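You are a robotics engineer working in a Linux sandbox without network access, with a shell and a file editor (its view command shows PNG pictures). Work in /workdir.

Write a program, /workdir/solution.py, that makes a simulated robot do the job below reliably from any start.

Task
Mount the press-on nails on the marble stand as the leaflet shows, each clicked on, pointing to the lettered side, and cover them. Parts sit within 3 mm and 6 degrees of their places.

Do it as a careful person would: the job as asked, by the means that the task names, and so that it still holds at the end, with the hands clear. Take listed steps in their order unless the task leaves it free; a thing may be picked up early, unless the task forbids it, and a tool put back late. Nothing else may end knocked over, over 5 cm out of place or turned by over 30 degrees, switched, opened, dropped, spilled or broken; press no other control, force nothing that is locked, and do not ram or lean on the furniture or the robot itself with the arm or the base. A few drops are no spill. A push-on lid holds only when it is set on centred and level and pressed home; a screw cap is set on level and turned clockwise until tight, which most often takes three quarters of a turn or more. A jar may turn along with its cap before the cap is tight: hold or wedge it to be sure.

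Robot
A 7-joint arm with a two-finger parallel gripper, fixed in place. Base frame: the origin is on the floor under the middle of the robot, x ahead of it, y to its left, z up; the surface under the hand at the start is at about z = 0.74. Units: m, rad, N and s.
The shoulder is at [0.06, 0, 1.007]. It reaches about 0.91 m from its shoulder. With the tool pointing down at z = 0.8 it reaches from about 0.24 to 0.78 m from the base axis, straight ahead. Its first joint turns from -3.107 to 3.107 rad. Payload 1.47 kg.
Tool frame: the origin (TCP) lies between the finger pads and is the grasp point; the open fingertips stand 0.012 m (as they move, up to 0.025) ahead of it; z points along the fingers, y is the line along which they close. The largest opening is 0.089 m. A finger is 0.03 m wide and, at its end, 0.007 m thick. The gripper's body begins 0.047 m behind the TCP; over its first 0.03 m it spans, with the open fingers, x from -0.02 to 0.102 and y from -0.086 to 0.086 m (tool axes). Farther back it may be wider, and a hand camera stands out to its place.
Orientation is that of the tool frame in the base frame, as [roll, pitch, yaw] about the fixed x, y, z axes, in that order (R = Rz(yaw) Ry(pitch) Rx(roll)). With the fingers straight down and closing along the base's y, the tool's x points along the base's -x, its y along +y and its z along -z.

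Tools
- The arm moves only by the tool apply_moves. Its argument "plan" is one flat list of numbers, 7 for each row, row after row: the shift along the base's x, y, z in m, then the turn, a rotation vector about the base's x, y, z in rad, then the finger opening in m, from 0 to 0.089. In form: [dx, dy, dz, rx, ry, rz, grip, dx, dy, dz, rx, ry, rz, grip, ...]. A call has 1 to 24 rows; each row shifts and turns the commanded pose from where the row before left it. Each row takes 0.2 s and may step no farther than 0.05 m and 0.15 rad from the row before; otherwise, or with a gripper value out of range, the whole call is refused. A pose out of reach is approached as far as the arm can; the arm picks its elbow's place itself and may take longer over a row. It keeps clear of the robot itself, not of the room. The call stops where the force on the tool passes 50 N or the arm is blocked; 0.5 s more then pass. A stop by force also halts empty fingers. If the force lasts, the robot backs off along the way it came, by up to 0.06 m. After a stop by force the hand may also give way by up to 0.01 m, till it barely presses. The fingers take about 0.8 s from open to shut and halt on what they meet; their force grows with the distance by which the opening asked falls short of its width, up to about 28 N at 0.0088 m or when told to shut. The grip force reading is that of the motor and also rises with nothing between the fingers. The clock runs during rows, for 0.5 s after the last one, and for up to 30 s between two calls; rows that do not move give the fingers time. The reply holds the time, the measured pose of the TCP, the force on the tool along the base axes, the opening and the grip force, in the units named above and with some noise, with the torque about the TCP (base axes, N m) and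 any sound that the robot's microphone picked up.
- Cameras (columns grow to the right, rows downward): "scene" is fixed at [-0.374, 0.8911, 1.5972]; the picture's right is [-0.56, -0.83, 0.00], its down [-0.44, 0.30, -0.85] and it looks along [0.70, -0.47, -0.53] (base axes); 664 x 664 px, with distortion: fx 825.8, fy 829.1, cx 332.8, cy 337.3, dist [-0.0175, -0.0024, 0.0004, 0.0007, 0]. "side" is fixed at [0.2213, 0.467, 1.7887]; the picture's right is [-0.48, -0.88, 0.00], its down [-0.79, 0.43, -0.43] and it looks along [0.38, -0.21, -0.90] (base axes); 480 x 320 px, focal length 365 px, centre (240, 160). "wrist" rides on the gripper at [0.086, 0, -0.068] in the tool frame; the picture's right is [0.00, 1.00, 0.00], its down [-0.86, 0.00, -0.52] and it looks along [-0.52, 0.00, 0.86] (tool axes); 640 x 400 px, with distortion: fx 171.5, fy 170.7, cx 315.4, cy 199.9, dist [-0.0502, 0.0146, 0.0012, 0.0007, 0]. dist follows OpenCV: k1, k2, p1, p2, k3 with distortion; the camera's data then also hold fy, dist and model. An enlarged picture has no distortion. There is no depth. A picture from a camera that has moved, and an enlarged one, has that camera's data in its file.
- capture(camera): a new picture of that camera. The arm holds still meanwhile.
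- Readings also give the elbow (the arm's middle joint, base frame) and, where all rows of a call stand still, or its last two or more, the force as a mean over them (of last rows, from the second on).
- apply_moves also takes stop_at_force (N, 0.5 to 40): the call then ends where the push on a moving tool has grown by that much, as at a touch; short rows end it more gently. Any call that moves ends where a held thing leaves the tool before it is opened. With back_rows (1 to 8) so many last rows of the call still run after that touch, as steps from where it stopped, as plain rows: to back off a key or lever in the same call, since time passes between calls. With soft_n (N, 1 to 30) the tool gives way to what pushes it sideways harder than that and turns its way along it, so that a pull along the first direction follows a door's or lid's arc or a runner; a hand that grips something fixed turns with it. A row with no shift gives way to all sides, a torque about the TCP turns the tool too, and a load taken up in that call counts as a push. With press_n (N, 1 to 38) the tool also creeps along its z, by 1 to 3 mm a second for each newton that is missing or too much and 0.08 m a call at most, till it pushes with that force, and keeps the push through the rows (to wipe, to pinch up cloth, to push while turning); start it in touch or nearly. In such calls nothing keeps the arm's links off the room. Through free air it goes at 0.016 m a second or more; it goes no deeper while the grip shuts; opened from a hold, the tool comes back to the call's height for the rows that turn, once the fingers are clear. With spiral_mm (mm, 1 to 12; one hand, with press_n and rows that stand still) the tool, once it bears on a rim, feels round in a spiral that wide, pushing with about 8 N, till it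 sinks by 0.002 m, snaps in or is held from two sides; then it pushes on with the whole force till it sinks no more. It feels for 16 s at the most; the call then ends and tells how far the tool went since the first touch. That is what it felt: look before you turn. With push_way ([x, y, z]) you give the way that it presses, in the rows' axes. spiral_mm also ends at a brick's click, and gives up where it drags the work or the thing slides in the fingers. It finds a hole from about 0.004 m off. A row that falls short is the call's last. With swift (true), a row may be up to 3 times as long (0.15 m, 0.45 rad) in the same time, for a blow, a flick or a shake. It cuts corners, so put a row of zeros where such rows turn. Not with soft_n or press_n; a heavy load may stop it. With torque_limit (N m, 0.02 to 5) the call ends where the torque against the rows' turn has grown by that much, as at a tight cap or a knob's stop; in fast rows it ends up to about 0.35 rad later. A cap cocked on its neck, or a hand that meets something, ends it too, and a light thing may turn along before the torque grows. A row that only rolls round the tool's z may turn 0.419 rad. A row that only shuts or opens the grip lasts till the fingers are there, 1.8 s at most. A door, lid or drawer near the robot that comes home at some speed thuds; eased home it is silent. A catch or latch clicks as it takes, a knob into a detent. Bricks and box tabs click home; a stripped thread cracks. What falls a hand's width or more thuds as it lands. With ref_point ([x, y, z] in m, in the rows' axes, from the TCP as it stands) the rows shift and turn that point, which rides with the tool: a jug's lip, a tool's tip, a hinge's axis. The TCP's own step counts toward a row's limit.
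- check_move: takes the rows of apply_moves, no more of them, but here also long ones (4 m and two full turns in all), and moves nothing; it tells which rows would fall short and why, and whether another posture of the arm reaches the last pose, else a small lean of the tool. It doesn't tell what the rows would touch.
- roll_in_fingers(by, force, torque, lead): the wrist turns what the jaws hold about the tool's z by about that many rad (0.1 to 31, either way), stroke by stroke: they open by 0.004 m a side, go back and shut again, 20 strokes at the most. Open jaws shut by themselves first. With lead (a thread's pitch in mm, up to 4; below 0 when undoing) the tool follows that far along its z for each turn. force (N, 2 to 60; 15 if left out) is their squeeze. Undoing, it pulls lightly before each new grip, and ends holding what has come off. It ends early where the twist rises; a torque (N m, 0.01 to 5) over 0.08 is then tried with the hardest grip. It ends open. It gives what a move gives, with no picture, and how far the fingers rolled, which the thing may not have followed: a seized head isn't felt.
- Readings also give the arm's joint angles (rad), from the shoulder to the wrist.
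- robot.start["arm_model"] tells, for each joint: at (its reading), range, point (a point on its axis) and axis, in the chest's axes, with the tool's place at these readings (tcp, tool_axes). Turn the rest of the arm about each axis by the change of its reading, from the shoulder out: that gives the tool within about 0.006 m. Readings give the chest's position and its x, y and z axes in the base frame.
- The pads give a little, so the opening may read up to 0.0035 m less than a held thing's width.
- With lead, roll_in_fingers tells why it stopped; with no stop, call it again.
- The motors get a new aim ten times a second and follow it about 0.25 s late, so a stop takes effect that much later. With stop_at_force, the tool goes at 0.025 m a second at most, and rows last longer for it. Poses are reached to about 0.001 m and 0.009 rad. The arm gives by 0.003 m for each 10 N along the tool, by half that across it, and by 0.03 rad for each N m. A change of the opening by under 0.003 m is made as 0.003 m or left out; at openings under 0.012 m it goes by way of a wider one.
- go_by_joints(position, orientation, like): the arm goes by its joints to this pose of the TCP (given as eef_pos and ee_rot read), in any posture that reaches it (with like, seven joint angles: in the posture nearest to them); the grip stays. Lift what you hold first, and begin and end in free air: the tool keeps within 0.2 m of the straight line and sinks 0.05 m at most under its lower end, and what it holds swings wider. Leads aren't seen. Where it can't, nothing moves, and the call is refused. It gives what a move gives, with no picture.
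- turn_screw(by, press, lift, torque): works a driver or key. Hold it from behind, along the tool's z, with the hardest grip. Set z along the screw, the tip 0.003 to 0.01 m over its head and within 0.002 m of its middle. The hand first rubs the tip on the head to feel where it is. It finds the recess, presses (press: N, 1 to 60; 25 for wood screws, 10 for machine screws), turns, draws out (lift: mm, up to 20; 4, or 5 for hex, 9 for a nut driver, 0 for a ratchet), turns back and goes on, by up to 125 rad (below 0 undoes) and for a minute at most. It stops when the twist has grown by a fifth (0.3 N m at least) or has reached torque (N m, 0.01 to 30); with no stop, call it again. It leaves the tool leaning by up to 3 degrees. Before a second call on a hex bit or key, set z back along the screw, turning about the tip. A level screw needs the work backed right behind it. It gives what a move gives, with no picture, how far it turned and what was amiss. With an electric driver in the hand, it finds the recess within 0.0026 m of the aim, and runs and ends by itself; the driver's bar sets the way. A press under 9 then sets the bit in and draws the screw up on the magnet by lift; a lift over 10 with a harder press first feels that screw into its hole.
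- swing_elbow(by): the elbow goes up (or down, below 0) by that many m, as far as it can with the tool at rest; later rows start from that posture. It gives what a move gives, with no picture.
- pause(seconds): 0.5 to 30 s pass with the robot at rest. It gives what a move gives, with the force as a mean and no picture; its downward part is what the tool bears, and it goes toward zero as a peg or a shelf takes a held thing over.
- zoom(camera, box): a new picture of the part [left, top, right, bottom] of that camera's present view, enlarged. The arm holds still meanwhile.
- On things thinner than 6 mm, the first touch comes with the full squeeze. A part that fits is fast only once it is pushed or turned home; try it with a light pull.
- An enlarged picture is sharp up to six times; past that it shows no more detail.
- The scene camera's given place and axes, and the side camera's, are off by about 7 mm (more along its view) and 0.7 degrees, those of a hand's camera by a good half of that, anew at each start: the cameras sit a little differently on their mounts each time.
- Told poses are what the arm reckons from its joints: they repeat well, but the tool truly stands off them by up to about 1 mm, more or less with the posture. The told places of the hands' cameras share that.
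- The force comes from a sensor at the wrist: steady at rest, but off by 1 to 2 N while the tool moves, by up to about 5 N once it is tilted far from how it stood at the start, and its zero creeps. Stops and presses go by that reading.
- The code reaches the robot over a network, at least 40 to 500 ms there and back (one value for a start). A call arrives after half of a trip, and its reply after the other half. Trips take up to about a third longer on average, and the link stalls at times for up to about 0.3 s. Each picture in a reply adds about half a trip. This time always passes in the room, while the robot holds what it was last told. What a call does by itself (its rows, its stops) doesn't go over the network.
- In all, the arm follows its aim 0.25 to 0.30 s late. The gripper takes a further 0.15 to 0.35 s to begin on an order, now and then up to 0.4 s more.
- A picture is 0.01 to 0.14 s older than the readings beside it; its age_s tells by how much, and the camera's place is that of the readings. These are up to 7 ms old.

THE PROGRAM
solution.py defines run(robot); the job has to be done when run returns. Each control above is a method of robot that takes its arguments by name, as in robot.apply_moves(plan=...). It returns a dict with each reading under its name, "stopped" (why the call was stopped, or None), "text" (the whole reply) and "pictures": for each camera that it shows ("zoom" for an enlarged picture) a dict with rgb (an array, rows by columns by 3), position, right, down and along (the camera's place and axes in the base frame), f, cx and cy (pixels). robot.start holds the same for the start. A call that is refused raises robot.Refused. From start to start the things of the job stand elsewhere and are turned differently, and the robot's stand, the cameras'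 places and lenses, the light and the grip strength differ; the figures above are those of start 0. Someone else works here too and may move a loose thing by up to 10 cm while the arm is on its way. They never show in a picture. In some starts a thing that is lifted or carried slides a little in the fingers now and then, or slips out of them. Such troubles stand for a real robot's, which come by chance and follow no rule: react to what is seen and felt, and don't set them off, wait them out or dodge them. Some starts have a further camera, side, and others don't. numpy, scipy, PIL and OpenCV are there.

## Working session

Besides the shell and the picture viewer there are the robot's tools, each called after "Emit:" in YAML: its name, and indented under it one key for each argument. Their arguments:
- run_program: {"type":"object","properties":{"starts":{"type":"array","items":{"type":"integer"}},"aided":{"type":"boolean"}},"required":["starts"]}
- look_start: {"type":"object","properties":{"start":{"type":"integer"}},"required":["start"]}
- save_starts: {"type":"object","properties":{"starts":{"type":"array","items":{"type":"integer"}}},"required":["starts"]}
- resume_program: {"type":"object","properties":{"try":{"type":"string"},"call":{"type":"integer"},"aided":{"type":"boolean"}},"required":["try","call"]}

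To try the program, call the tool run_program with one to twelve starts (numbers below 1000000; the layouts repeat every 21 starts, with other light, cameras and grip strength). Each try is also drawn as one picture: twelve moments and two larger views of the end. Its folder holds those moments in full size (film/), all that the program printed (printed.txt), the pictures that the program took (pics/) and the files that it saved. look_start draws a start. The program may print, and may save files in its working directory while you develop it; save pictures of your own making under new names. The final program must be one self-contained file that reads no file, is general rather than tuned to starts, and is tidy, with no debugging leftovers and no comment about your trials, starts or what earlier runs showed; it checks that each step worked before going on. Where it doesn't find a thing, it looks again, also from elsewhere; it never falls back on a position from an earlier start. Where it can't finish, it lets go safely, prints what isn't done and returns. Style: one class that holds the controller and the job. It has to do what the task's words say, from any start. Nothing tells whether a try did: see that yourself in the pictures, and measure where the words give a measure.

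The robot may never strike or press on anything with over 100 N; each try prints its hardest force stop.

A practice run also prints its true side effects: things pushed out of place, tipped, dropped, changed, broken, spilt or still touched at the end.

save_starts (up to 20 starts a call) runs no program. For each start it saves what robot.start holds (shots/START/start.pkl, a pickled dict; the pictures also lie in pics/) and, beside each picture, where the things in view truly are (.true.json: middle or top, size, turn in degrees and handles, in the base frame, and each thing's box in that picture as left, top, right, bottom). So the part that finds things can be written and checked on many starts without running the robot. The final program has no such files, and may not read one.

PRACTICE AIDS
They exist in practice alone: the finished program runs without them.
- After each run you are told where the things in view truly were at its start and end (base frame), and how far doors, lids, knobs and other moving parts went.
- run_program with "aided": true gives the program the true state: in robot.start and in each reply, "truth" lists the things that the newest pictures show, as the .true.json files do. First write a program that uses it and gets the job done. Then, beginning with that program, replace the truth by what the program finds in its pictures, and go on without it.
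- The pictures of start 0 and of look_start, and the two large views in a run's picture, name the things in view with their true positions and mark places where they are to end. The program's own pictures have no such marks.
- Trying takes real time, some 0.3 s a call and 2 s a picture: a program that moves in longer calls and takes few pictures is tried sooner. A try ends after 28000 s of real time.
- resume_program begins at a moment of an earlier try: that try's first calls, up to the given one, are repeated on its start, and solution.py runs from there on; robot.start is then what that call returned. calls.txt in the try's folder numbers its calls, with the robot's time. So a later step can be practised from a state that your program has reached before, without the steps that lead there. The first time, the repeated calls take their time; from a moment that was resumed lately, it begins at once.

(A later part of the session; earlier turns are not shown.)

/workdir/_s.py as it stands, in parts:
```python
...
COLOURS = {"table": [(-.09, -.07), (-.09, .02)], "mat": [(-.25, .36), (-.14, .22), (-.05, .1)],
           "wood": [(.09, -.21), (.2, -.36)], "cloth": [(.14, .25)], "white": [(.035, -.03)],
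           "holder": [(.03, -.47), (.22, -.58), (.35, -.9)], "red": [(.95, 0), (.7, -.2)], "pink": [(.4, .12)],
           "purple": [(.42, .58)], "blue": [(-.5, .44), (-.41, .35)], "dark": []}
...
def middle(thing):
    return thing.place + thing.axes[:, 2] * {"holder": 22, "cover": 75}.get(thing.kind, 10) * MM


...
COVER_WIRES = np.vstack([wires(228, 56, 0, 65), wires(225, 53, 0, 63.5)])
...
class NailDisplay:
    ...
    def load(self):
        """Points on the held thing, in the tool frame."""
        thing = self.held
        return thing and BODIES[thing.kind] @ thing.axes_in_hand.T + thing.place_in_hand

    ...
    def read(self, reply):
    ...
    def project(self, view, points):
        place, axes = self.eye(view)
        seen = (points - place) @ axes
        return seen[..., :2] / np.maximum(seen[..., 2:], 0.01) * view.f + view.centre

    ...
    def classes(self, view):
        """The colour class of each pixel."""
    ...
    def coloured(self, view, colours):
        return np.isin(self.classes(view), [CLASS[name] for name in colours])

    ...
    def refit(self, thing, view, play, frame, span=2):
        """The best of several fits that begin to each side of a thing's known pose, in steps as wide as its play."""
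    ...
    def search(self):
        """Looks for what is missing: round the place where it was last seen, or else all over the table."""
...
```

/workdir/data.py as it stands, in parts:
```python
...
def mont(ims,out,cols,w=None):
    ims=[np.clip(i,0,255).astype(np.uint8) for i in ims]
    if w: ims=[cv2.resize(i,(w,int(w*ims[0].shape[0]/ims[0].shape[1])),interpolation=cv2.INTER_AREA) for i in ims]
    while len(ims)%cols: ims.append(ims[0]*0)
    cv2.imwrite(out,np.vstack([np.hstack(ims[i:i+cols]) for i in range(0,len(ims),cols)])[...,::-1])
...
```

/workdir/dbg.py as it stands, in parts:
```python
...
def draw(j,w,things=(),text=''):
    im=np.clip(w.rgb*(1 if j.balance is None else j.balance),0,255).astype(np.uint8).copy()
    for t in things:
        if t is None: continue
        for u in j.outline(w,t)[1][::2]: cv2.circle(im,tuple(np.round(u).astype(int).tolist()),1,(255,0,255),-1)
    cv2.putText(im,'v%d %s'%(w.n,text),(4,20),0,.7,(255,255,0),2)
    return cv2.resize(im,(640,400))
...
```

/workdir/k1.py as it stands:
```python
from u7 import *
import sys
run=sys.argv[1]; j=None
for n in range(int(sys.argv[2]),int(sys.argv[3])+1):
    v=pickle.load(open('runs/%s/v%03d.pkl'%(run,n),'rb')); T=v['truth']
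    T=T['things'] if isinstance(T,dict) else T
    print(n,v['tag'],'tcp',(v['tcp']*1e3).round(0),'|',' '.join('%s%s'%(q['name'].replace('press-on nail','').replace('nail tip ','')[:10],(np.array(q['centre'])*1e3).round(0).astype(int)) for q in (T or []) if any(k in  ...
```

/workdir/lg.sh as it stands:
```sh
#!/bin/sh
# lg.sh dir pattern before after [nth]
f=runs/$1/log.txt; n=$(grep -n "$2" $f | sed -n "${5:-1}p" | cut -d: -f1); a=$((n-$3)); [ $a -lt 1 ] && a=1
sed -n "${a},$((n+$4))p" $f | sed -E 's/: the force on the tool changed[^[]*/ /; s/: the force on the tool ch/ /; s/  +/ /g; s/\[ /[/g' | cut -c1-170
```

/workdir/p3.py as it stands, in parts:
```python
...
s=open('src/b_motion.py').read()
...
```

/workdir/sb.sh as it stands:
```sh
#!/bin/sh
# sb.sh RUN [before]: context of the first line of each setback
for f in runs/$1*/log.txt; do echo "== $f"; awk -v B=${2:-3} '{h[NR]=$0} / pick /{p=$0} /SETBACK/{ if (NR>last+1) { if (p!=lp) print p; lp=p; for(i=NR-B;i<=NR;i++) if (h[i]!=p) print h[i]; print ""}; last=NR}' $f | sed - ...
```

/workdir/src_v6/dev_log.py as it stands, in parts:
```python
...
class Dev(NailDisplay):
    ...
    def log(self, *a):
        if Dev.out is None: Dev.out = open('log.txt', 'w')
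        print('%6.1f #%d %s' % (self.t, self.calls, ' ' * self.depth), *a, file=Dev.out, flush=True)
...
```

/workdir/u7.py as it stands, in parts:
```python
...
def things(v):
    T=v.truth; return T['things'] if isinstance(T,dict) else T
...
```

```bash
cd /workdir; ./sb.sh 025_start49 4 | head -120
```

```text
== runs/025_start49/log.txt
 612.9 #501 pick <holder [421.1 339.3 736.2] rpy[0. 0. 4.5] s0.83> grasp(w19.7 o31.7 tcp[421.1 339.3 770.7] lean-0 putNone c0.1)
 635.6 #520 feel_down 4.8 False [0.3 0. -5.1] [0. -0.3 0.1]
 637.0 #521 hold [0.08 0.12 34.14] w19.8 <holder [420.7 338.8 735. ] rpy[0.1 -0.2 0.9] s0.83>
 638.1 #522 insert -2
 646.6 #526 ! None the held thing left the tool; the comm [534.7 239.5 860.5] [0.3 -0.7 0.1] w0.0
 646.6 #526 SETBACK the holder slipped out of the fingers

 695.0 #570 pick <holder [432.7 164.9 746.4] rpy[91.9 16.1 106.8] s0.63> grasp(w19.7 o31.7 tcp[442.1 167.7 765.2] lean2 put2 c5.7)
 834.0 #679 recognise [v103 v104] <holder [396. 159. 742.8] rpy[92.2 15.2 -151.7] s0.26> d [-7.87 7.89 -12.8 ] 
 834.0 #679 recognise [v103 v104] <holder [379.8 191. 738.7] rpy[66. -10.8 38.2] s0.11> d [-2.76 3.64 -7.32] 
 834.0 #679 inspect [holder] [552.2 194.1 758.2]
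 841.1 #684 inspect [holder] [681.8 199.9 758.2]
 845.9 #689 SETBACK not found: holder

 984.4 #804 pick <holder [391. 98.4 736.2] rpy[0. 0. 1.] s0.73> grasp(w19.7 o31.7 tcp[391. 98.4 770.7] lean-0 putNone c0.1)
1000.5 #817 feel_down 5.0 False [0. 0.4 -5.1] [0.3 -0.5 0.3]
1001.8 #818 hold [0.14 0.01 34.43] w19.8 <holder [391.2 98.2 736.7] rpy[0. -0. 75.1] s0.73>
1003.0 #819 insert -2
1010.1 #824 fit stand [v127] s0.37 d [0.48 -1.23 4.76] [0. 0. -2.39]
1010.1 #824 SETBACK the stand is no longer where it was

1057.3 #860 pick <holder [392.3 259.8 739.2] rpy[0. 0. 1.9] s0.71> grasp(w19.7 o31.7 tcp[392.3 259.8 773.8] lean-0 putNone c0.2)
1071.1 #871 feel_down 4.5 False [0. 0.1 -4.2] [0.5 -0.4 0.6]
1072.5 #872 hold [0.13 0.13 34.9 ] w19.5 <holder [391.9 260.1 739.2] rpy[0.2 -0.2 178.6] s0.71>
1073.6 #873 insert -2
1078.3 #877 fit stand [v136] s0.33 d [0.53 -1.53 4.59] [0. 0. -2.38]
1078.3 #877 SETBACK the stand is no longer where it was

1197.8 #980 pick <purple [538.8 -143.4 744.2] rpy[0. 0. -178.5] s0.57> grasp(w12.8 o24.8 tcp[538.8 -143.4 772.2] lean-0 putNone c0.0)
1217.6 #995 feel_down 4.7 False [0.1 0.1 -4.3] [0.2 -0.4 0.4]
1219.0 #996 hold [-0.24 -0.05 28.42] w12.8 <purple [538.3 -145.5 742.7] rpy[0. 0. -179.9] s0.57>
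1220.1 #997 insert 1
1222.5 #999 ! None the held thing left the tool; the comm [512.3 -117.3 812.1] [0.6 -0.5 1. ] w0.0
1222.5 #999 SETBACK the purple nail slipped out of the fingers

1234.8 #1012 pick <red [639.2 -217. 736.2] rpy[0. 0. -87.6] s0.78> grasp(w15.8 o27.8 tcp[639.2 -217. 764.3] lean-0 putNone c0.9)
1256.7 #1030 reach 6s [637.6 -218.8 761.3] err [-0.64 0.52 0.2 ] [-0.01 0.32 0.09]
1257.8 #1031 hold [0.55 -0.16 28.29] w15.7 <red [637. -218.8 733.2] rpy[0. 0. -87.4] s0.78>
1259.0 #1032 insert -2
1267.7 #1039 fit stand [v154] s0.33 d [-2.81 0.32 2.1 ] [0. 0. 2.59]
1267.7 #1039 SETBACK the stand is no longer where it was

1383.3 #1135 pick <pink [570.3 -57.4 750.9] rpy[90.3 1. 95.1] s0.83> grasp(w30.0 o42.0 tcp[590.1 -53.3 772.3] lean14 put-62 c2.7)
1410.9 #1157 reach 2s [590.6 -53.2 770.9] err [-0.32 0.08 -0.27] [-0.01 -0.08 0.1 ]
1412.3 #1158 hold [-14.07 2.36 25.4 ] w30.1 <pink [571. -57.9 749.4] rpy[90.3 1. 97.1] s0.83>
1413.5 #1159 set_aside -1.082
1418.8 #1162 ! None the held thing left the tool; the comm [392.7 35.6 807.1] [-0.1 -0.1 -0.4] w0.0
1418.8 #1162 SETBACK the pink nail slipped out of the fingers

1746.4 #1433 pick <purple [569.9 -119.8 758.2] rpy[-136.8 -1.4 -70.1] s0.74> grasp(w12.5 o24.5 tcp[576.2 -117.5 777.5] lean38 put-2 c6.9)
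1762.5 #1446 reach 2s [573.9 -119.7 782. ] err [0.45 -0.15 -0.04] [-0.06 0.08 -0.05]
1764.0 #1447 ! None row 5: F changed by as much as was ask [574.6 -120. 780. ] [-0.2 0.3 0.9] w24.3
1766.2 #1449 ! None row 3: F changed by as much as was ask [574.6 -120. 780. ] [-0.3 0.5 0.9] w24.3
1767.2 #1450 feel_down 5.0 True [0.4 -0.2 -2. ] [-0.1 0.4 0.7]
1767.2 #1450 SETBACK the purple nail was in the way of the fingers

1826.8 #1500 pick <pink [387.9 173.1 745.5] rpy[88.1 1.7 150.4] s0.67> grasp(w30.0 o42.0 tcp[396.3 192.9 766.4] lean18 put-62 c2.1)
1850.0 #1516 ! None row 6: F changed by as much as was ask [398.2 193.3 768.1] [0.1 0. 0.8] w41.6
1852.1 #1518 ! None row 2: F changed by as much as was ask [398.2 193.2 768.1] [0.1 0. 0.6] w41.6
1853.2 #1519 feel_down 5.2 True [0.6 0. -3.5] [0.2 0. 0.5]
1855.0 #1521 reach 2s [397.9 192.8 771.2] err [0.1 -0.4 0.22] [0.1 0.04 -0.23]
1857.8 #1523 SETBACK the pink nail was not gripped well

1869.5 #1535 pick <purple [574.9 -119.8 762.1] rpy[-138.4 -2.1 -69.5] s0.83> grasp(w30.0 o42.0 tcp[596. -114.9 771.5] lean2 put-46 c6.5)
1891.4 #1552 reach 6s [596.4 -114.7 776.5] err [0.09 -0.42 -0.13] [-0.01 0.12 -0.27]
1892.9 #1553 ! None row 5: F changed by as much as was ask [596.8 -115.1 773.8] [0.2 0.1 0.4] w41.6
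1895.1 #1555 ! None row 3: F changed by as much as was ask [596.9 -115.1 773.8] [0.4 0.2 0.3] w41.6
1896.2 #1556 feel_down 4.9 True [0.3 0. -2.6] [0.3 0.1 0.2]
1896.2 #1556 SETBACK the purple nail was in the way of the fingers

1907.0 #1567 pick <purple [575.2 -119.6 762.8] rpy[-137.6 -2. -69.9] s0.84> grasp(w30.0 o42.0 tcp[599. -113.8 770.6] lean10 put-38 c6.7)
1924.2 #1580 reach 6s [599.1 -113.5 775.6] err [0.01 0.85 0.74] [-0.34 0.33 -0.22]
1925.4 #1581 ! None row 4: F changed by as much as was ask [599.5 -113.2 775.2] [0.2 -0.2 0.6] w42.2
1927.7 #1583 ! None row 3: F changed by as much as was ask [599.5 -113.4 775.2] [0.2 -0.2 0.7] w42.2
1928.8 #1584 feel_down 9.9 True [0.4 -0.6 -1.1] [0.3 0. 0.5]
1928.8 #1584 SETBACK the purple nail was in the way of the fingers

2055.2 #1692 pick <purple [574.8 -119.5 762.3] rpy[-137.9 -1.4 -70. ] s0.80> grasp(w30.0 o42.0 tcp[593.3 -115.7 772.2] lean-6 put-54 c6.8)
2075.2 #1708 reach 6s [593.5 -115.8 777.2] err [-0.45 0.6 0.13] [-0.08 -0.05 0.06]
2076.8 #1709 ! None row 5: F changed by as much as was ask [593.3 -115.6 774.7] [0.3 -0.2 0.4] w41.6
2079.0 #1711 ! None row 3: F changed by as much as was ask [593.4 -115.7 774.7] [0.3 -0.4 0.4] w41.6
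2080.1 #1712 feel_down 5.1 True [0.3 -0.4 -2.6] [0.3 -0.2 0.4]
2080.1 #1712 SETBACK the purple nail was in the way of the fingers

2090.7 #1723 pick <purple [574.3 -119.5 761.6] rpy[-138.3 -2.1 -69.8] s0.70> grasp(w30.0 o42.0 tcp[590. -116.7 772.5] lean-14 put-62 c7.3)
2109.9 #1738 reach 2s [590.3 -116.7 777.5] err [-0.25 -0.14 0.21] [-0.07 -0.07 0.28]
2111.2 #1739 ! None row 4: F changed by as much as was ask [590.2 -116.8 776. ] [0.5 0. 0.1] w41.9
2113.4 #1741 ! None row 3: F changed by as much as was ask [590.3 -116.9 775.9] [0.7 -0.1 0.3] w41.9
2114.5 #1742 feel_down 10.0 True [0.3 0. -1.7] [0.6 0. 0.4]
2114.5 #1742 SETBACK the purple nail was in the way of the fingers
```

```bash
cd /workdir; sed -n '1,34p' runs/025_start49/log.txt | sed -E 's/  +/ /g; s/\[ /[/g' | cut -c1-165; grep -E "fit stand|survey" runs/025_start49/log.txt | sed -E 's/  +/ /g; s/\[ /[/g' | cut -c1-125 | tail -n +12 | head -40; python3 k1.py 025_start49 6 18 marble
```

```text
 0.0 #0 search
 0.0 #0 survey
 18.9 #20 REFUSED go_by_joints it found no way there; nothing [-0.95 -0.65 1.3 1.87 0.69 1.39 2.45] [-0.76 -0.73 1.11 2.04 0.61 1.54 2.44] [0.43 0.32 1.05] [0.36 0.2
 30.7 #31 fit board [v1 v2 v3 ..] s0.57 d [2.28 1.68 0. ] [0. 0. -1.57]
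 30.7 #31 fit board [v1 v2 v3 ..] s0.43 d [1.03 0.11 0. ] [0. 0. -1.86]
 30.7 #31 fit leaflet [v1 v2 v3 ..] s0.58 d [-1.89 -4.73 0. ] [0. 0. 0.39]
 30.7 #31 fit marble [v1 v2 v3 ..] s0.42 d [2. -1.79 0. ] [0. 0. -0.28]
 30.7 #31 fit stand [v1 v2 v3 ..] s0.95 d [7.01 -1.54 0. ] [0. 0. 0.49] mount [-0.1 1.29 -2.42 -0.75 -0.77 -0.43]
 30.7 #31 calibrate
 51.2 #41 reach 5s [537.2 121. 805.2] err [-0.4 0.2 0. ] 
 55.8 #42 ! None row 20: F changed by as much as was as [536.9 121.5 787.6] [-0.1 -0.4 0.3] w0.0
 57.9 #44 ! None row 2: F changed by as much as was ask [536.9 121.6 787.6] [0. -0.4 0.1] w0.0
 59.0 #45 feel_down 26.0 True [0.1 0.4 -17.6] [-0.1 -0.2 -0.1]
 96.5 #75 refit v9 <stand [535.5 144. 738.4] rpy[0. 0. -95.5] s0.93> d [-3.54 1.31 2.26] [0. 0. 0.3]
 96.5 #75 refit v10 <stand [536.4 138. 738.2] rpy[0. 0. -95.6] s0.98> d [-2.57 -4.69 2. ] [0. 0. 0.2]
 96.5 #75 refit v11 <stand [536.5 142.5 737.2] rpy[0. 0. -95.4] s0.96> d [-2.49 -0.2 1.08] [0. 0. 0.4]
 96.5 #75 refit v12 <stand [540.3 141.5 738. ] rpy[0. 0. -95.8] s0.94> d [1.29 -1.15 1.83] [0. 0. 0.]
 96.5 #75 refit v13 <stand [537.6 144.1 742.9] rpy[0. 0. -95.9] s0.97> d [-1.39 1.46 6.73] [0. 0. -0.1]
 96.5 #75 refit v14 <stand [535.7 144.7 738. ] rpy[0. 0. -95.5] s0.99> d [-3.29 2.03 1.82] [0. 0. 0.3]
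 96.5 #75 refit v15 <stand [535.2 143.7 739.1] rpy[0. 0. -95.4] s0.92> d [-3.78 1.06 2.93] [0. 0. 0.4]
 96.5 #75 refit v16 <stand [536.1 143.2 738.5] rpy[0. 0. -95.5] s0.98> d [-2.87 0.57 2.31] [0. 0. 0.3]
 96.5 #75 fit stand [v9 v10 v11 ..] s0.95 d [-1.63 2.23 0. ] [0. 0. 0.14] mount [-0.48 0.47 0.33 -0.75 -0.38 -0.21]
 96.5 #75 refit v8 <fingertips [538.5 122.4 877.2] rpy[-179.9 -0.1 174. ] s0.76> d [1.3 1.39 -0. ] [0. 0. 0.]
 96.5 #75 fit stand [v9 v10 v11 ..] s0.96 d [-0.56 -0.81 0. ] [0. 0. 0.12] mount [-2.46 -0.88 0.11 -0.96 -0.14 -0.25]
 96.5 #75 fit board [v1 v2 v3 ..] s0.71 d [-0.06 0.47 0. ] [0. 0. 2.24]
 96.5 #75 fit board [v1 v2 v3 ..] s0.63 d [1.34 0.16 0. ] [0. 0. -1.66]
 96.5 #75 fit leaflet [v1 v2 v3 ..] s0.81 d [-0.93 -3.38 0. ] [0. 0. 0.16]
 96.5 #75 inspect [cover] [645.6 178.6 811.2]
 105.8 #82 recognise [v17 v18] <cover [642.3 179.2 734.6] rpy[0.8 2.3 -3.3] s0.81> d [0.32 0.04 -1.37] 
 105.8 #82 note <cover [642.3 179.2 734.6] rpy[0.8 2.3 -3.3] s0.81> [v17 v18]
 105.8 #83 face_cover v19 <cover [644.9 177.9 734.6] rpy[0. 0. -92.5] s0.81> w1.37 d [-0.4 0.02 0. ] [0. 0. -89.2]
 105.8 #83 -> True cpu 0.2
 105.8 #83 inspect [holder] [458.3 471.8 758.2]
 114.0 #91 recognise [v20 v21] <holder [473.1 477.9 743.8] rpy[91.8 12.1 -79.6] s0.84> d [-0.74 -0.21 -2.32] 
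1010.1 #824 fit stand [v127] s0.37 d [0.48 -1.23 4.76] [0. 0. -2.39]
1078.3 #877 fit stand [v136] s0.33 d [0.53 -1.53 4.59] [0. 0. -2.38]
1130.9 #918 fit stand [v141] s0.91 d [4.15 -1.44 4.37] [0. 0. 0.19]
1267.7 #1039 fit stand [v154] s0.33 d [-2.81 0.32 2.1 ] [0. 0. 2.59]
1338.3 #1092 fit stand [v159] s0.85 d [-6.21 1.72 -0.48] [0. 0. -0.25]
1461.7 #1197 fit stand [v169] s0.59 d [-0.15 -1.82 1.84] [0. 0. 0.06]
1705.1 #1394 fit stand [v184] s0.84 d [1.75 -1.44 1.69] [0. 0. 0.27]
2012.6 #1650 fit stand [v212] s0.85 d [-1.04 -0.66 4.01] [0. 0. -0.05]
2303.6 #1892 fit stand [v235] s0.84 d [-5.1 -0.87 2.64] [0. 0. 0.04]
2341.2 #1928 fit stand [v240] s0.86 d [-2.22 -1.53 2.9 ] [0. 0. -0.06]
2368.4 #1957 fit stand [v248] s0.86 d [-3.2 2.34 -0.69] [0. 0. -0.28]
2373.0 #1964 fit stand [v253] s0.84 d [-0.26 0.4 -0.53] [0. 0. 0.01]
6 search tcp [ 461.    2. 1028.] | marble nai[538 142 753]
7 search tcp [ 368. -256. 1028.] | marble nai[538 142 753]
8 search tcp [537. 121. 877.] | marble nai[538 142 753]
9 search tcp [539. 143. 863.] | marble nai[538 142 753]
10 search tcp [539. 143. 863.] | marble nai[538 142 753]
11 search tcp [539. 143. 863.] | marble nai[538 142 753]
12 search tcp [539. 143. 863.] | marble nai[538 142 753]
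13 search tcp [539. 143. 863.] | marble nai[538 142 753]
14 search tcp [532.  74. 863.] | marble nai[538 142 753]
15 search tcp [547. 212. 863.] | marble nai[538 142 753]
16 search tcp [539. 143. 963.] | marble nai[538 142 753]
17 search tcp [646. 179. 890.] | marble nai[538 142 753]
18 search tcp [645. 239. 899.] | marble nai[538 142 753]
```

```bash
cd /workdir; cat > k6.py <<'E'
from u7 import *
import glob
for run in sys.argv[1:]:
    print(run); j=None; last=None
    for f in sorted(glob.glob('runs/%s/v*.pkl'%run)):
        v=pickle.load(open(f,'rb')); h=v['state']['held']
        if not h or h['kind']=='cover' or not v['truth']: last=None; continue
        if last==h['kind']: continue
        last=h['kind']
        T=v['truth']; T=T['things'] if isinstance(T,dict) else T
        c=h['place']+h['axes']@((0,0,.023) if h['kind']=='holder' else (.0024,0,.0085))
        T=[q for q in T if h['kind'] in q['name'] and 'board' not in q['name'] and 'centre' in q]
        if not T: continue
        q=min(T,key=lambda q:np.linalg.norm(q['centre']-c))
        print(' ',f[-8:-4],h['kind'],(v['tcp']*1e3).round(),'true-model',(q['centre']-c)*1e3,'J',v['joints'])
E
python3 k6.py 025_start49 025_start46; python3 - <<'E'
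import pickle,glob,numpy as np,re
for d in sorted(glob.glob('/workdir/runs/02[345]_*')):
    L=open(d+'/log.txt').read(); m=re.search(r'\[ *([0-9.]+) +(-?[0-9.]+) +([0-9.]+) *\][^\n]*\n[^\n]*feel_down 26',L); print(d[-7:],m[3],end='; ')
E
```

```text
025_start49
  v041 holder [528.  57. 866.] true-model [ 0.83 -0.89  0.48] J [ 1.96 -0.73 -1.68  2.12 -0.84  1.1  -2.33]
  v047 holder [534.  99. 866.] true-model [ 2.48 -2.13  3.37] J [-0.72  0.3   0.96  2.13 -0.32  0.87 -2.61]
  v056 holder [534. 145. 866.] true-model [ 2.69 -2.21  3.73] J [-0.52  0.32  0.87  2.08 -0.31  0.88 -2.52]
  v065 holder [539. 188. 866.] true-model [ 3.3  -1.16  4.69] J [-0.37  0.37  0.81  2.   -0.34  0.91 -2.43]
  v127 holder [543. 231. 866.] true-model [ 1.29 -0.84  1.73] J [ 2.54 -0.8  -1.86  1.87 -0.85  1.16 -2.05]
  v136 holder [543. 231. 866.] true-model [-0.09 -1.03 -0.3 ] J [ 2.55 -0.79 -1.86  1.86 -0.84  1.16 -2.05]
  v141 holder [543. 232. 865.] true-model [ 1.09 -0.79 -0.13] J [ 2.54 -0.82 -1.84  1.86 -0.87  1.18 -2.04]
  v154 red [550. 230. 860.] true-model [ 2.59 -1.24  5.89] J [-0.32  0.52  0.86  1.88 -0.46  0.96 -2.3 ]
  v159 white [542. 143. 859.] true-model [ 3.24 -1.8   3.36] J [-0.59  0.4   0.94  2.05 -0.41  0.9  -2.47]
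  v169 red [543. 233. 860.] true-model [ 4.24 -1.45  2.96] J [-0.24  0.47  0.78  1.9  -0.4   0.95 -2.32]
  v184 blue [526.  56. 859.] true-model [ 0.97 -0.69  1.85] J [ 1.96 -0.74 -1.68  2.14 -0.86  1.09 -2.32]
  v212 pink [544. 187. 859.] true-model [ 1.71 -1.22  0.61] J [ 2.42 -0.75 -1.85  1.94 -0.82  1.11 -2.14]
  v235 purple [538.  99. 859.] true-model [ 1.07 -1.33  2.31] J [ 2.13 -0.75 -1.75  2.06 -0.85  1.11 -2.25]
025_start46
  v042 holder [590. -41. 869.] true-model [0.28 0.06 0.3 ] J [ 2.01 -0.78 -1.85  1.88 -0.84  1.16 -2.63]
  v048 holder [590.   4. 870.] true-model [ 0.45 -0.65  0.36] J [-0.11  0.31  0.13  1.94 -0.06  0.9  -3.06]
  v054 holder [592.  47. 869.] true-model [ 0.59  0.21 -0.6 ] J [ 0.22  0.33 -0.15  1.92  0.07  0.9  -3.06]
  v060 holder [594.  91. 870.] true-model [-0.08 -0.15 -0.37] J [-0.6   0.5   0.88  1.87 -0.46  0.99 -2.62]
  v069 holder [596. 135. 870.] true-model [ 0.76  0.24 -0.73] J [-0.5   0.54  0.87  1.81 -0.48  1.02 -2.54]
  v075 purple [590.   3. 863.] true-model [ 1.05 -0.42 -1.21] J [ 0.38  0.34 -0.41  1.95  0.18  0.88  3.06]
  v081 red [596. 135. 864.] true-model [ 2.17 -0.15 -0.64] J [-0.51  0.56  0.88  1.82 -0.51  1.   -2.52]
  v087 white [593.  48. 864.] true-model [ 0.92 -0.08  0.56] J [ 2.21 -0.76 -1.9   1.87 -0.81  1.13 -2.48]
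  v099 pink [595.  91. 863.] true-model [ 1.04  0.17 -1.44] J [ 2.3  -0.81 -1.88  1.83 -0.85  1.17 -2.39]
  v108 blue [589. -41. 863.] true-model [ 1.48 -0.29 -1.23] J [ 2.   -0.82 -1.83  1.88 -0.88  1.18 -2.6 ]
  v117 blue [590. -42. 827.] true-model [ 0.47 -0.72  0.65] J [ 2.02 -0.89 -1.88  1.9  -0.96  1.13 -2.46]
start21 791.3; start22 791.2; start23 791.1; start24 791.3; start25 791.5; start26 791.6; start27 791.7; start28 791.4; start29 791.; start30 791.1; start31 791.2; start32 791.6; start33 791.3; start34 791.6; start35 791.7; start36 791.7; start37 791.; start38 791.; start39 791.4; start40 791.8; start42 791.5; start43 791.2; start44 791.2; start45 792.2; start36 791.4; start37 791.; start40 791.8; start44 791.3; start46 791.3; start47 791.5; start48 791.2; start49 787.6; start50 791.4; start51 791.2; start52 790.8; start53 791.4; 
```

```bash
cd /workdir; grep -n -E "insert|face_cover|refit v[0-9]+ <cover|fit stand|feel_down|hold " runs/025_start47/log.txt | awk -F: '$1>700' | sed -n '/insert 0/,$p' | tail -75 | sed -E 's/  +/ /g; s/\[ /[/g' | cut -c1-130 | head -34; cat > k7.py <<'E'
from u7 import *
run=sys.argv[1]; ims=[]
for n in map(int,sys.argv[2:]):
    j,v=load(run,n); T=things(v)
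    c=[q for q in T if 'cover' in q['name']]; s=[q for q in T if 'marble' in q['name']]
    print(n,'cover true',c and (np.array(c[0]['centre'])*1e3,{k:c[0][k] for k in c[0] if k not in('centre','name','box','size')}),'model',j.cover and (j.cover.place+j.cover.axes[:,2]*.042)*1e3,'stand true',s and np.array(s[0]['centre'])*1e3,j.stand.place*1e3)
    im=draw(j,v,[j.cover,j.stand],run[4:])
    if j.cover:
        for u in j.project(v,COVER_WIRES.reshape(-1,3)[::3]@j.cover.axes.T+j.cover.place): cv2.circle(im,tuple(np.round(u*640/v.rgb.shape[1]).astype(int).tolist()),1,(255,255,0),-1)
    ims.append(im)
mont(ims,'m.png',3,520)
E
python3 k7.py 025_start47 122 125 128 131 135 141
```

```text
833:1578.2 #1166 insert 0
834:1585.6 #1172 fit stand [v157] s0.83 d [0.14 0.2 0.1 ] [0. 0. 0.04]
835:1585.6 #1173 refit v158 <cover [529.9 47.6 834.8] rpy[-0.4 -0. -88.6] s0.61> d [-1.01 -0.13 0. ] [-0. 0.3 -0. ]
836:1585.6 #1173 refit v158 <cover [531. 47.7 834.4] rpy[-0.2 -0. -88.6] s0.55> d [-0. -0.04 -0.44] [0. 0. 0.]
837:1585.6 #1174 face_cover v159 <cover [530.3 47.6 834.8] rpy[-0.2 -0. -88.2] s0.61> w1.02 d [0. 0. 0.] [0. 0. 0.4]
838:1585.6 #1174 hold [0.52 -0.1 93.66] w15.9 <cover [530.3 47.6 834.8] rpy[-0.2 -0. -88.2] s0.89>
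841:1597.3 #1181 refit v160 <cover [531.1 47.5 773.2] rpy[-0.5 -0.1 -88.6] s0.58> d [-0.46 -0.38 0. ] [-0. 0.3 -0. ]
842:1597.3 #1181 refit v160 <cover [531.6 47.6 773.3] rpy[-0.2 -0.1 -88.6] s0.57> d [0. -0.27 0.02] [0. 0. 0.]
843:1597.3 #1182 face_cover v161 <cover [532.1 47.5 773.2] rpy[-0.2 -0.1 -88.8] s0.58> w0.81 d [0.5 0.03 -0. ] [-0. -0. -0.2]
844:1597.3 #1182 hold [0.04 -0.35 93.66] w15.9 <cover [532.1 47.5 773.2] rpy[-0.2 -0.1 -88.8] s0.89>
845:1597.3 #1183 fit stand [v162] s0.68 d [0.28 -0.36 -0.02] [0. 0. -0.53]
850:1611.2 #1191 feel_down 19.0 True [0.9 -0.2 -9. ] [-0.7 0.9 0. ]
854:1615.2 #1195 refit v163 <cover [532.9 48.3 760.1] rpy[0.3 -0.2 -88.4] s0.72> d [0.89 0.37 0. ] [0. 0. 0.9]
855:1615.2 #1196 face_cover v164 <cover [532.5 48.3 760.1] rpy[0.3 -0.2 -89. ] s0.72> w1.00 d [-0.4 -0.01 -0. ] [0. -0. -0.6]
122 cover true (array([650.,  56., 782.]), {'yaw': -90.0, 'tilt': 0, 'foot_top_z': [0.74, 0.824]}) model [648.65  56.   782.28] stand true [532.  48. 753.] [531.65  48.21 740.06]
125 cover true (array([534.,  48., 873.]), {'yaw': -89.0, 'tilt': 0, 'foot_top_z': [0.831, 0.916]}) model [531.79  48.   876.69] stand true [532.  48. 753.] [531.48  48.21 740.06]
128 cover true (array([535.,  48., 813.]), {'yaw': -89.0, 'tilt': 0, 'foot_top_z': [0.77, 0.856]}) model [531.16  48.41 816.54] stand true [532.  48. 753.] [531.48  48.21 740.06]
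131 cover true (array([534.,  48., 808.]), {'yaw': -89.0, 'tilt': 3, 'foot_top_z': [0.764, 0.851]}) model [531.96  48.38 813.78] stand true [532.  48. 753.] [532.14  47.87 740.06]
135 cover true (array([537.,  49., 809.]), {'yaw': -89.0, 'tilt': 5, 'foot_top_z': [0.765, 0.854]}) model [534.63  48.36 814.23] stand true [532.  48. 753.] [535.17  48.14 740.06]
141 cover true (array([537.,  49., 810.]), {'yaw': -89.0, 'tilt': 4, 'foot_top_z': [0.765, 0.854]}) model [534.35  48.8  814.49] stand true [532.  48. 753.] [532.78  47.85 740.06]
```

View /workdir/m.png

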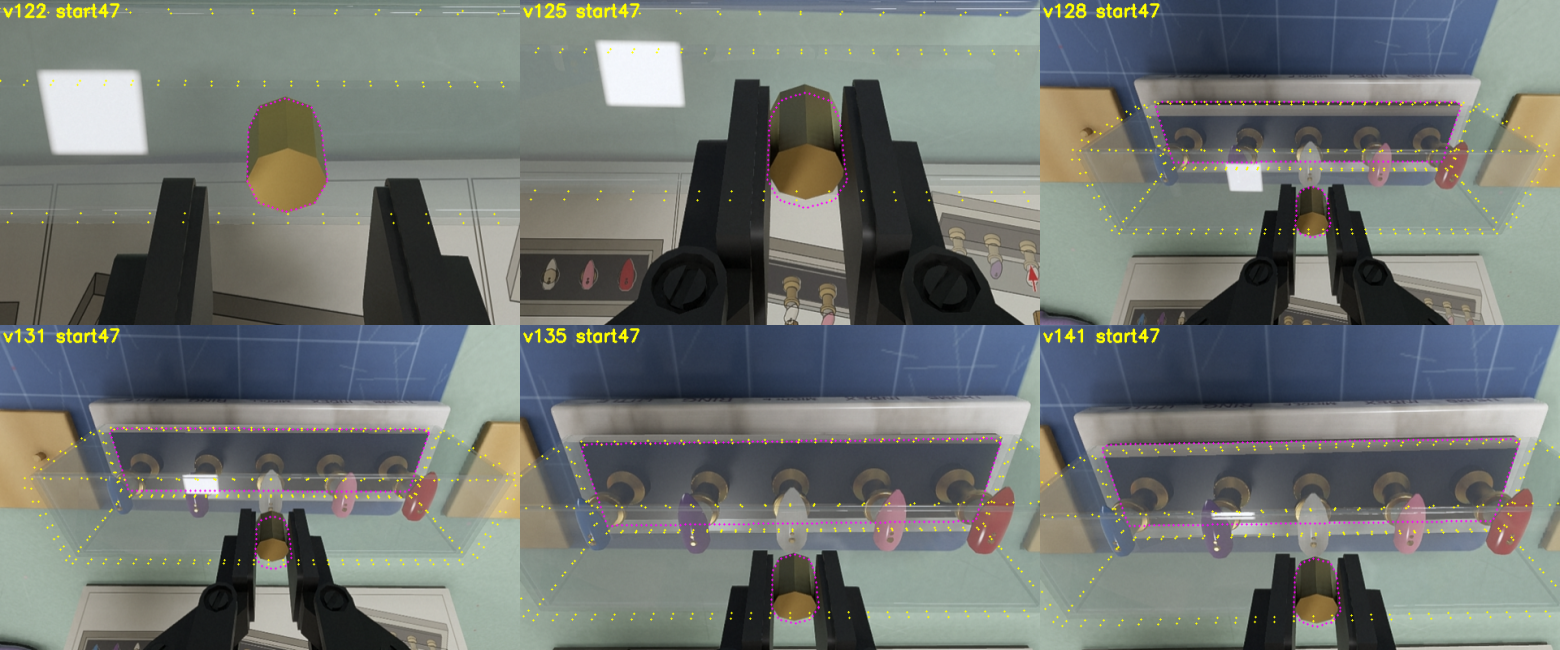

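```bash
cd /workdir; cat > k8.py <<'E'
from u7 import *
import glob
for d in sorted(glob.glob('runs/02[345]_*')):
    L=open(d+'/log.txt').read()
    for m in re.finditer(r'insert 0\n[^\n]*fit stand[^\n]*\n[^\n]*refit v(\d+) <cover',re.sub(r'[^\n]*REFUSED[^\n]*\n','',L)):
        j,v=load(d[5:],int(m[1])); t=j.cover
        c=[q for q in things(v) if 'cover' in q['name']][0]
        a=j.refit(t,v,(2,1,0,0,2,0),j.axes); b=j.refit(t,v,(3,1,0,0,0,0),j.axes[:,::-1]); e=j.refit(t,v,(2,1,3,0,0,0),j.axes)
        print(d[5:],'true',np.array(c['centre'])*1e3-(t.place+t.axes[:,2]*.042)*1e3,'shift %.1f s%.2f'%((middle(a)-middle(t))[0]*1e3,a.share),'slid %.1f s%.2f'%((b.place-t.place)[2]*1e3,b.share),'both',(e.place-t.place)*1e3,'%.2f'%e.share)
E
python3 k8.py
```

```text
023_start21 true [1.54 0.16 1.05] shift 1.3 s0.55 slid 1.0 s0.48 both [ 3.84  0.6  -2.1 ] 0.58
023_start22 true [1.3  0.15 0.15] shift 0.9 s0.56 slid 0.7 s0.50 both [ 3.61 -0.02 -2.29] 0.73
023_start23 true [3.08 0.56 0.32] shift 1.9 s0.50 slid 1.2 s0.41 both [ 4.1  -0.15 -1.54] 0.73
023_start24 true [2.24 0.08 1.04] shift 1.9 s0.65 slid 1.4 s0.43 both [ 4.11 -0.52 -1.78] 0.69
023_start25 true [ 2.27 -0.39 -0.36] shift 1.7 s0.47 slid 1.4 s0.57 both [ 0.38 -1.16  1.05] 0.55
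023_start26 true [ 3.64 -0.67 -0.02] shift 2.5 s0.55 slid 2.1 s0.77 both [ 0.3  -1.17  1.83] 0.69
023_start27 true [ 0.64  0.78 -1.22] shift -2.1 s0.60 slid -1.6 s0.57 both [-2.63  0.3   0.56] 0.64
023_start28 true [ 1.73 -0.76 -0.2 ] shift 0.4 s0.46 slid 0.4 s0.46 both [-0.89  0.02  1.05] 0.59
023_start28 true [ 1.27  0.26 -0.45] shift 0.3 s0.48 slid 0.2 s0.51 both [-1.71  0.5   1.62] 0.63
023_start29 true [2.88 0.44 0.49] shift 1.4 s0.50 slid 1.3 s0.60 both [-0.44  0.21  1.7 ] 0.58
023_start30 true [ 3.67  0.25 -0.02] shift 1.1 s0.53 slid 1.3 s0.59 both [ 4.32 -0.51 -2.16] 0.63
023_start31 true [1.1  0.45 0.37] shift 1.1 s0.55 slid 0.7 s0.45 both [ 3.68 -0.01 -1.98] 0.74
023_start32 true [2.03 0.47 0.24] shift 1.1 s0.59 slid 0.9 s0.51 both [ 3.6   0.21 -2.12] 0.77
024_start33 true [ 1.77  0.06 -0.04] shift 0.7 s0.50 slid 0.5 s0.42 both [ 3.87  0.39 -2.41] 0.63
024_start34 true [1.16 0.05 0.68] shift 1.7 s0.61 slid 1.4 s0.50 both [ 3.61  0.09 -1.5 ] 0.65
024_start35 true [ 1.49  0.43 -0.21] shift -0.6 s0.48 slid -0.4 s0.46 both [-1.87 -0.45  1.07] 0.59
024_start38 true [ 2.1  -0.44 -0.79] shift -0.5 s0.65 slid -0.5 s0.51 both [-1.23  0.41  0.64] 0.59
024_start39 true [ 0.96 -0.08  1.1 ] shift 1.4 s0.58 slid 0.9 s0.47 both [ 3.46 -0.19 -1.46] 0.70
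024_start42 true [ 1.97  0.35 -1.  ] shift -0.2 s0.57 slid -0.0 s0.43 both [-1.28  0.52  1.05] 0.55
024_start43 true [ 0.78 -0.33 -0.65] shift -0.2 s0.53 slid 0.3 s0.49 both [-1.13 -0.16  1.22] 0.66
024_start45 true [ 1.6  -1.61  0.02] shift 0.3 s0.54 slid 0.2 s0.51 both [ 2.55 -0.61 -1.82] 0.65
025_start36 true [ 3.06 -0.99 -1.96] shift -1.8 s0.64 slid -1.7 s0.54 both [-1.62 -0.07 -0.14] 0.63
025_start37 true [ 3.86 -0.61 -0.42] shift 0.8 s0.58 slid 0.7 s0.55 both [ 4.12 -0.49 -2.43] 0.62
025_start40 true [ 2.47 -0.07 -0.54] shift 0.9 s0.47 slid 0.7 s0.46 both [ 4.31  0.13 -2.49] 0.65
025_start44 true [ 1.3   0.05 -0.57] shift -0.3 s0.51 slid -0.1 s0.46 both [ 3.09  0.18 -2.5 ] 0.62
025_start46 true [ 2.01 -0.52  0.2 ] shift 1.8 s0.52 slid 1.4 s0.63 both [ 4.26 -0.03 -2.11] 0.60
025_start47 true [ 2.21  0.   -3.69] shift -2.4 s0.76 slid -2.3 s0.62 both [-1.65 -0.3  -0.8 ] 0.73
025_start47 true [ 0.92  0.22 -0.84] shift -0.7 s0.61 slid -0.4 s0.55 both [-2.22 -0.31  1.4 ] 0.89
025_start48 true [ 1.61  0.01 -0.44] shift -0.0 s0.51 slid 0.0 s0.47 both [-1.55  0.58  1.24] 0.59
025_start49 true [ 1.89 -1.41  4.15] shift -0.4 s0.51 slid -0.2 s0.43 both [ 2.72  0.21 -2.35] 0.64
025_start50 true [ 0.89 -0.48 -0.52] shift -0.4 s0.47 slid -0.3 s0.47 both [-1.86 -0.49  1.21] 0.57
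025_start51 true [ 2.38  0.01 -0.84] shift -0.6 s0.61 slid -0.4 s0.46 both [-1.48 -0.09  0.8 ] 0.57
025_start52 true [ 1.85 -1.04  0.74] shift 0.3 s0.56 slid 0.4 s0.46 both [-1.41  0.03  1.5 ] 0.63
025_start53 true [ 2.3   0.5  -0.03] shift 1.1 s0.51 slid 0.9 s0.48 both [ 4.43 -0.07 -2.51] 0.65
```

```bash
cd /workdir; ./lg.sh 025_start49 "not found" 44 14 | grep -v -E "reach|!|REFUSED|fit board|-> " ; python3 k1.py 025_start49 80 104 holder | sed -E 's/holder//g' | cut -c1-150 | awk 'NR%3==1'
```

```text
 717.1 #588 hold [10.62 0.11 19.08] w19.5 <holder [433. 165.4 749.4] rpy[91.9 16.1 106.9] s0.63>
 718.2 #589 set_aside 0.03491
 730.0 #597 feel_down 25.0 True [-0.4 0.1 -8. ] [0.5 -0.3 0.1]
 730.0 #597 release 0.01
 736.4 #602 inspect [holder] [392.3 175.7 748.3]
 741.8 #608 recognise [v85 v86] <holder [393.4 159.3 744.5] rpy[97.6 4.8 -161.9] s0.12> d [-3.89 8.59 -5.35] 
 741.8 #608 recognise [v85 v86] <holder [379.5 190.9 736.1] rpy[67.5 -0.6 28.2] s-0.00> d [-1.8 1.43 -2.45] 
 752.0 #615 recognise [v87 v88] <holder [400.3 154.5 747.5] rpy[89.5 -18.3 -148.6] s0.42> d [-1.01 5.76 -6.14] 
 752.0 #615 recognise [v87 v88] <holder [401.5 162.8 739.5] rpy[40.4 -5.3 -108.3] s0.29> d [-1.47 1.18 2.35] 
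 763.6 #622 recognise [v89 v90] <holder [395.1 154. 736.2] rpy[82.6 42.4 -157.1] s-0.16> d [-8.9 4.05 -15.45] 
 763.6 #622 recognise [v89 v90] <holder [389.1 160.1 741.1] rpy[22.3 7.6 110.8] s0.31> d [2.23 -3.73 7.52] 
 763.6 #622 search
 770.7 #627 search
 770.7 #627 survey
 803.8 #657 fit leaflet [v92 v93 v94 ..] s0.80 d [-0.88 -1.59 0. ] [0. 0. 0.13]
 803.8 #657 inspect [holder] [393.5 170.3 758.2]
 813.5 #664 recognise [v99 v100] <holder [401.1 155.7 749.5] rpy[90.6 7.4 -150.2] s0.49> d [-1.26 4.29 -4.41] 
 813.5 #664 recognise [v99 v100] <holder [395.8 154.6 758.3] rpy[107.1 19.5 -153.8] s0.42> d [-2.91 3.95 -1.5 ] 
 823.6 #671 recognise [v101 v102] <holder [406.7 160. 748.1] rpy[90.7 -0.2 -136.5] s0.29> d [-0.71 5.24 -5.06] 
 823.6 #671 recognise [v101 v102] <holder [389.1 192.1 740.2] rpy[62.7 -4.8 14.1] s0.21> d [0.81 2.16 -2.63] 
 834.0 #679 recognise [v103 v104] <holder [396. 159. 742.8] rpy[92.2 15.2 -151.7] s0.26> d [-7.87 7.89 -12.8 ] 
 834.0 #679 recognise [v103 v104] <holder [379.8 191. 738.7] rpy[66. -10.8 38.2] s0.11> d [-2.76 3.64 -7.32] 
 834.0 #679 inspect [holder] [552.2 194.1 758.2]
 841.1 #684 inspect [holder] [681.8 199.9 758.2]
 845.9 #689 SETBACK not found: holder
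 845.9 #689 let_go
 845.9 #689 search
 845.9 #689 check_seats
 857.0 #698 seats best 0.33796296296296297
 857.0 #698 survey
 900.9 #740 fit leaflet [v108 v109 v110 ..] s0.86 d [-0.27 -2.06 0. ] [0. 0. 0.53]
 900.9 #740 inspect [holder] [392.2 170.6 758.2]
 910.2 #747 recognise [v117 v118] <holder [400.9 152.9 749.1] rpy[97.6 40.6 -146.9] s0.36> d [-1.23 2.99 -4.24] 
 910.2 #747 recognise [v117 v118] <holder [397.9 151.7 753.5] rpy[129.1 56.6 -126.7] s0.30> d [-0.68 1.98 -5.27] 
 918.2 #753 recognise [v119 v120] <holder [402.6 152.7 748.5] rpy[94.7 4.5 -149.8] s0.53> d [-1.04 0.95 -4.21] 
 918.2 #753 recognise [v119 v120] <holder [403.3 152. 742.7] rpy[68.6 4. -149.9] s0.31> d [-0.19 -1.29 -0.25] 
 926.2 #759 recognise [v121 v122] <holder [402.5 153.1 748.8] rpy[92.7 -17.1 -151.4] s0.64> d [-1.83 0.78 -4.76] 
80 search tcp [ 462.    0. 1024.] | [538 143 783] [543 186 783] [529  54 783] [534  99 783] [456 170 750]
83 search tcp [409. 219. 847.] | [538 143 783] [543 186 783] [529  54 783] [534  99 783] [456 170 750] tip [537 479 744]
86  tcp [340. 145. 836.] | [538 143 783] [543 186 783] [529  54 783] [534  99 783] [391 174 750] tip [537 479 744]
89  tcp [390. 167. 832.] | [538 143 783] [543 186 783] [529  54 783] [534  99 783] [391 174 750] tip [537 479 744]
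92 search tcp [ 487.  388. 1060.] | [538 143 783] [543 186 783] [529  54 783] [534  99 783] [391 174 750] tip [537 479 744]
95 search tcp [ 476. -398. 1060.] | [538 143 783] [543 186 783] [529  54 783] [534  99 783] [391 174 750]
98 search tcp [ 368.  258. 1024.] | [538 143 783] [543 186 783] [529  54 783] [534  99 783] [391 174 750] tip [537 479 744]
101 search tcp [390. 170. 832.] | [538 143 783] [543 186 783] [529  54 783] [534  99 783] [391 174 750] tip [537 479 744]
104 search tcp [372. 113. 841.] | [538 143 783] [543 186 783] [529  54 783] [534  99 783] [391 174 750] tip [537 479 744]
```

```bash
cd /workdir; cat > k9.py <<'E'
from u7 import *
run=sys.argv[1]; ims=[]
for n in map(int,sys.argv[2:]):
    j,v=load(run,n); im=draw(j,v,[],run[4:]); 
    m=cv2.resize(j.coloured(v,['holder']).astype(np.uint8),(640,400)); im2=im.copy(); im2[m>0]=(255,0,255); ims+= [im,im2]
mont(ims,'m.png',4,400)
E
python3 k9.py 025_start49 85 86 87 88 99 100
```

```text
(no output)
```

View /workdir/m.png

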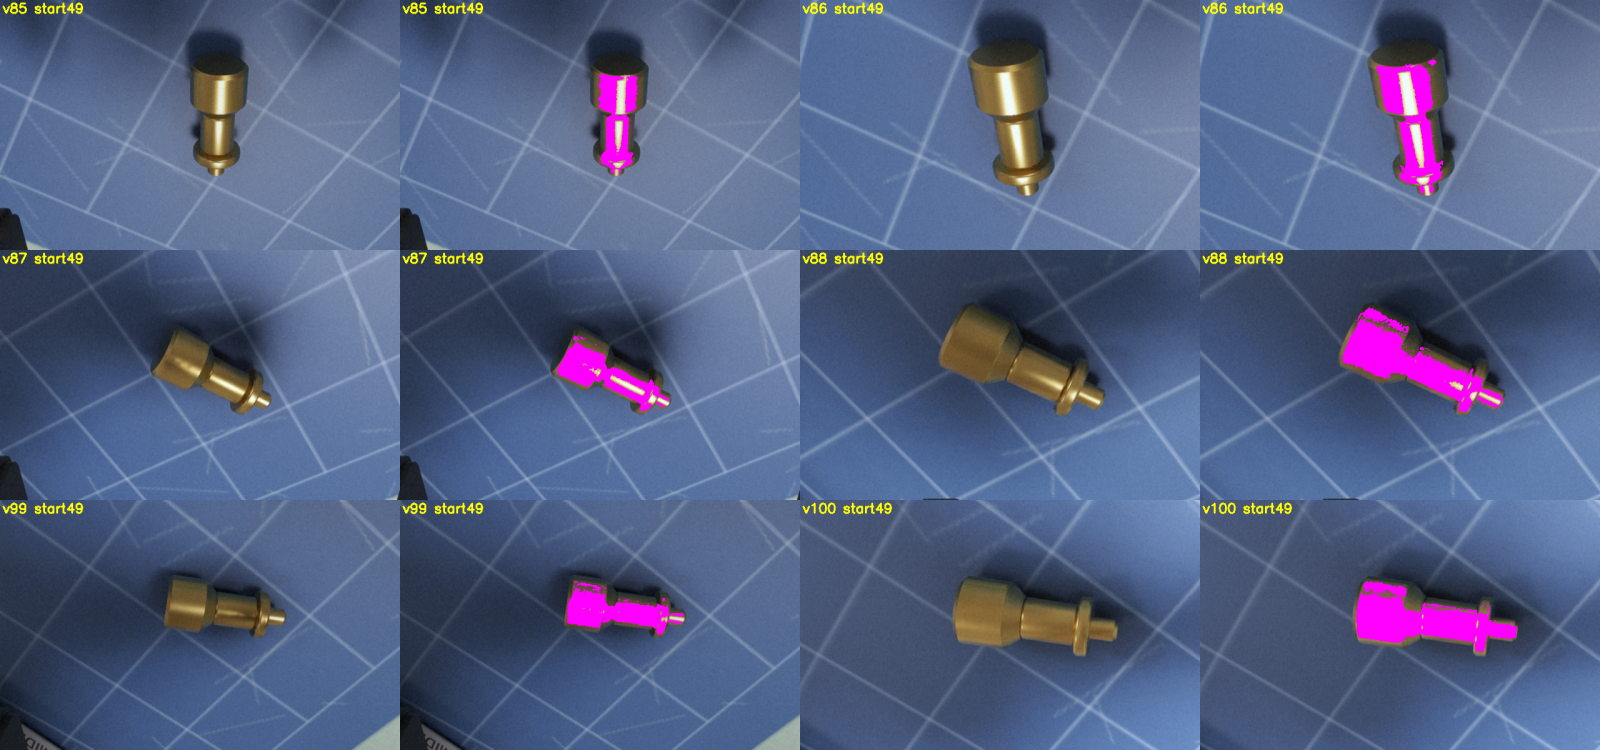

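```bash
cd /workdir; cat > k10.py <<'E'
from u7 import *
run=sys.argv[1]; ims=[]
pal=np.array([(150,220,150),(60,90,200),(200,120,0),(180,0,180),(255,255,255),(255,255,0),(255,0,0),(255,150,200),(120,0,200),(0,200,255),(0,0,0)],np.uint8)
for n in map(int,sys.argv[2:]):
    j,v=load(run,n); ims.append(cv2.resize(pal[j.classes(v)],(640,400)))
print(list(COLOURS)); mont(ims,'m.png',4,400)
E
python3 k10.py 025_start49 85 86 88 100
```

```text
['table', 'mat', 'wood', 'cloth', 'white', 'holder', 'red', 'pink', 'purple', 'blue', 'dark']
```

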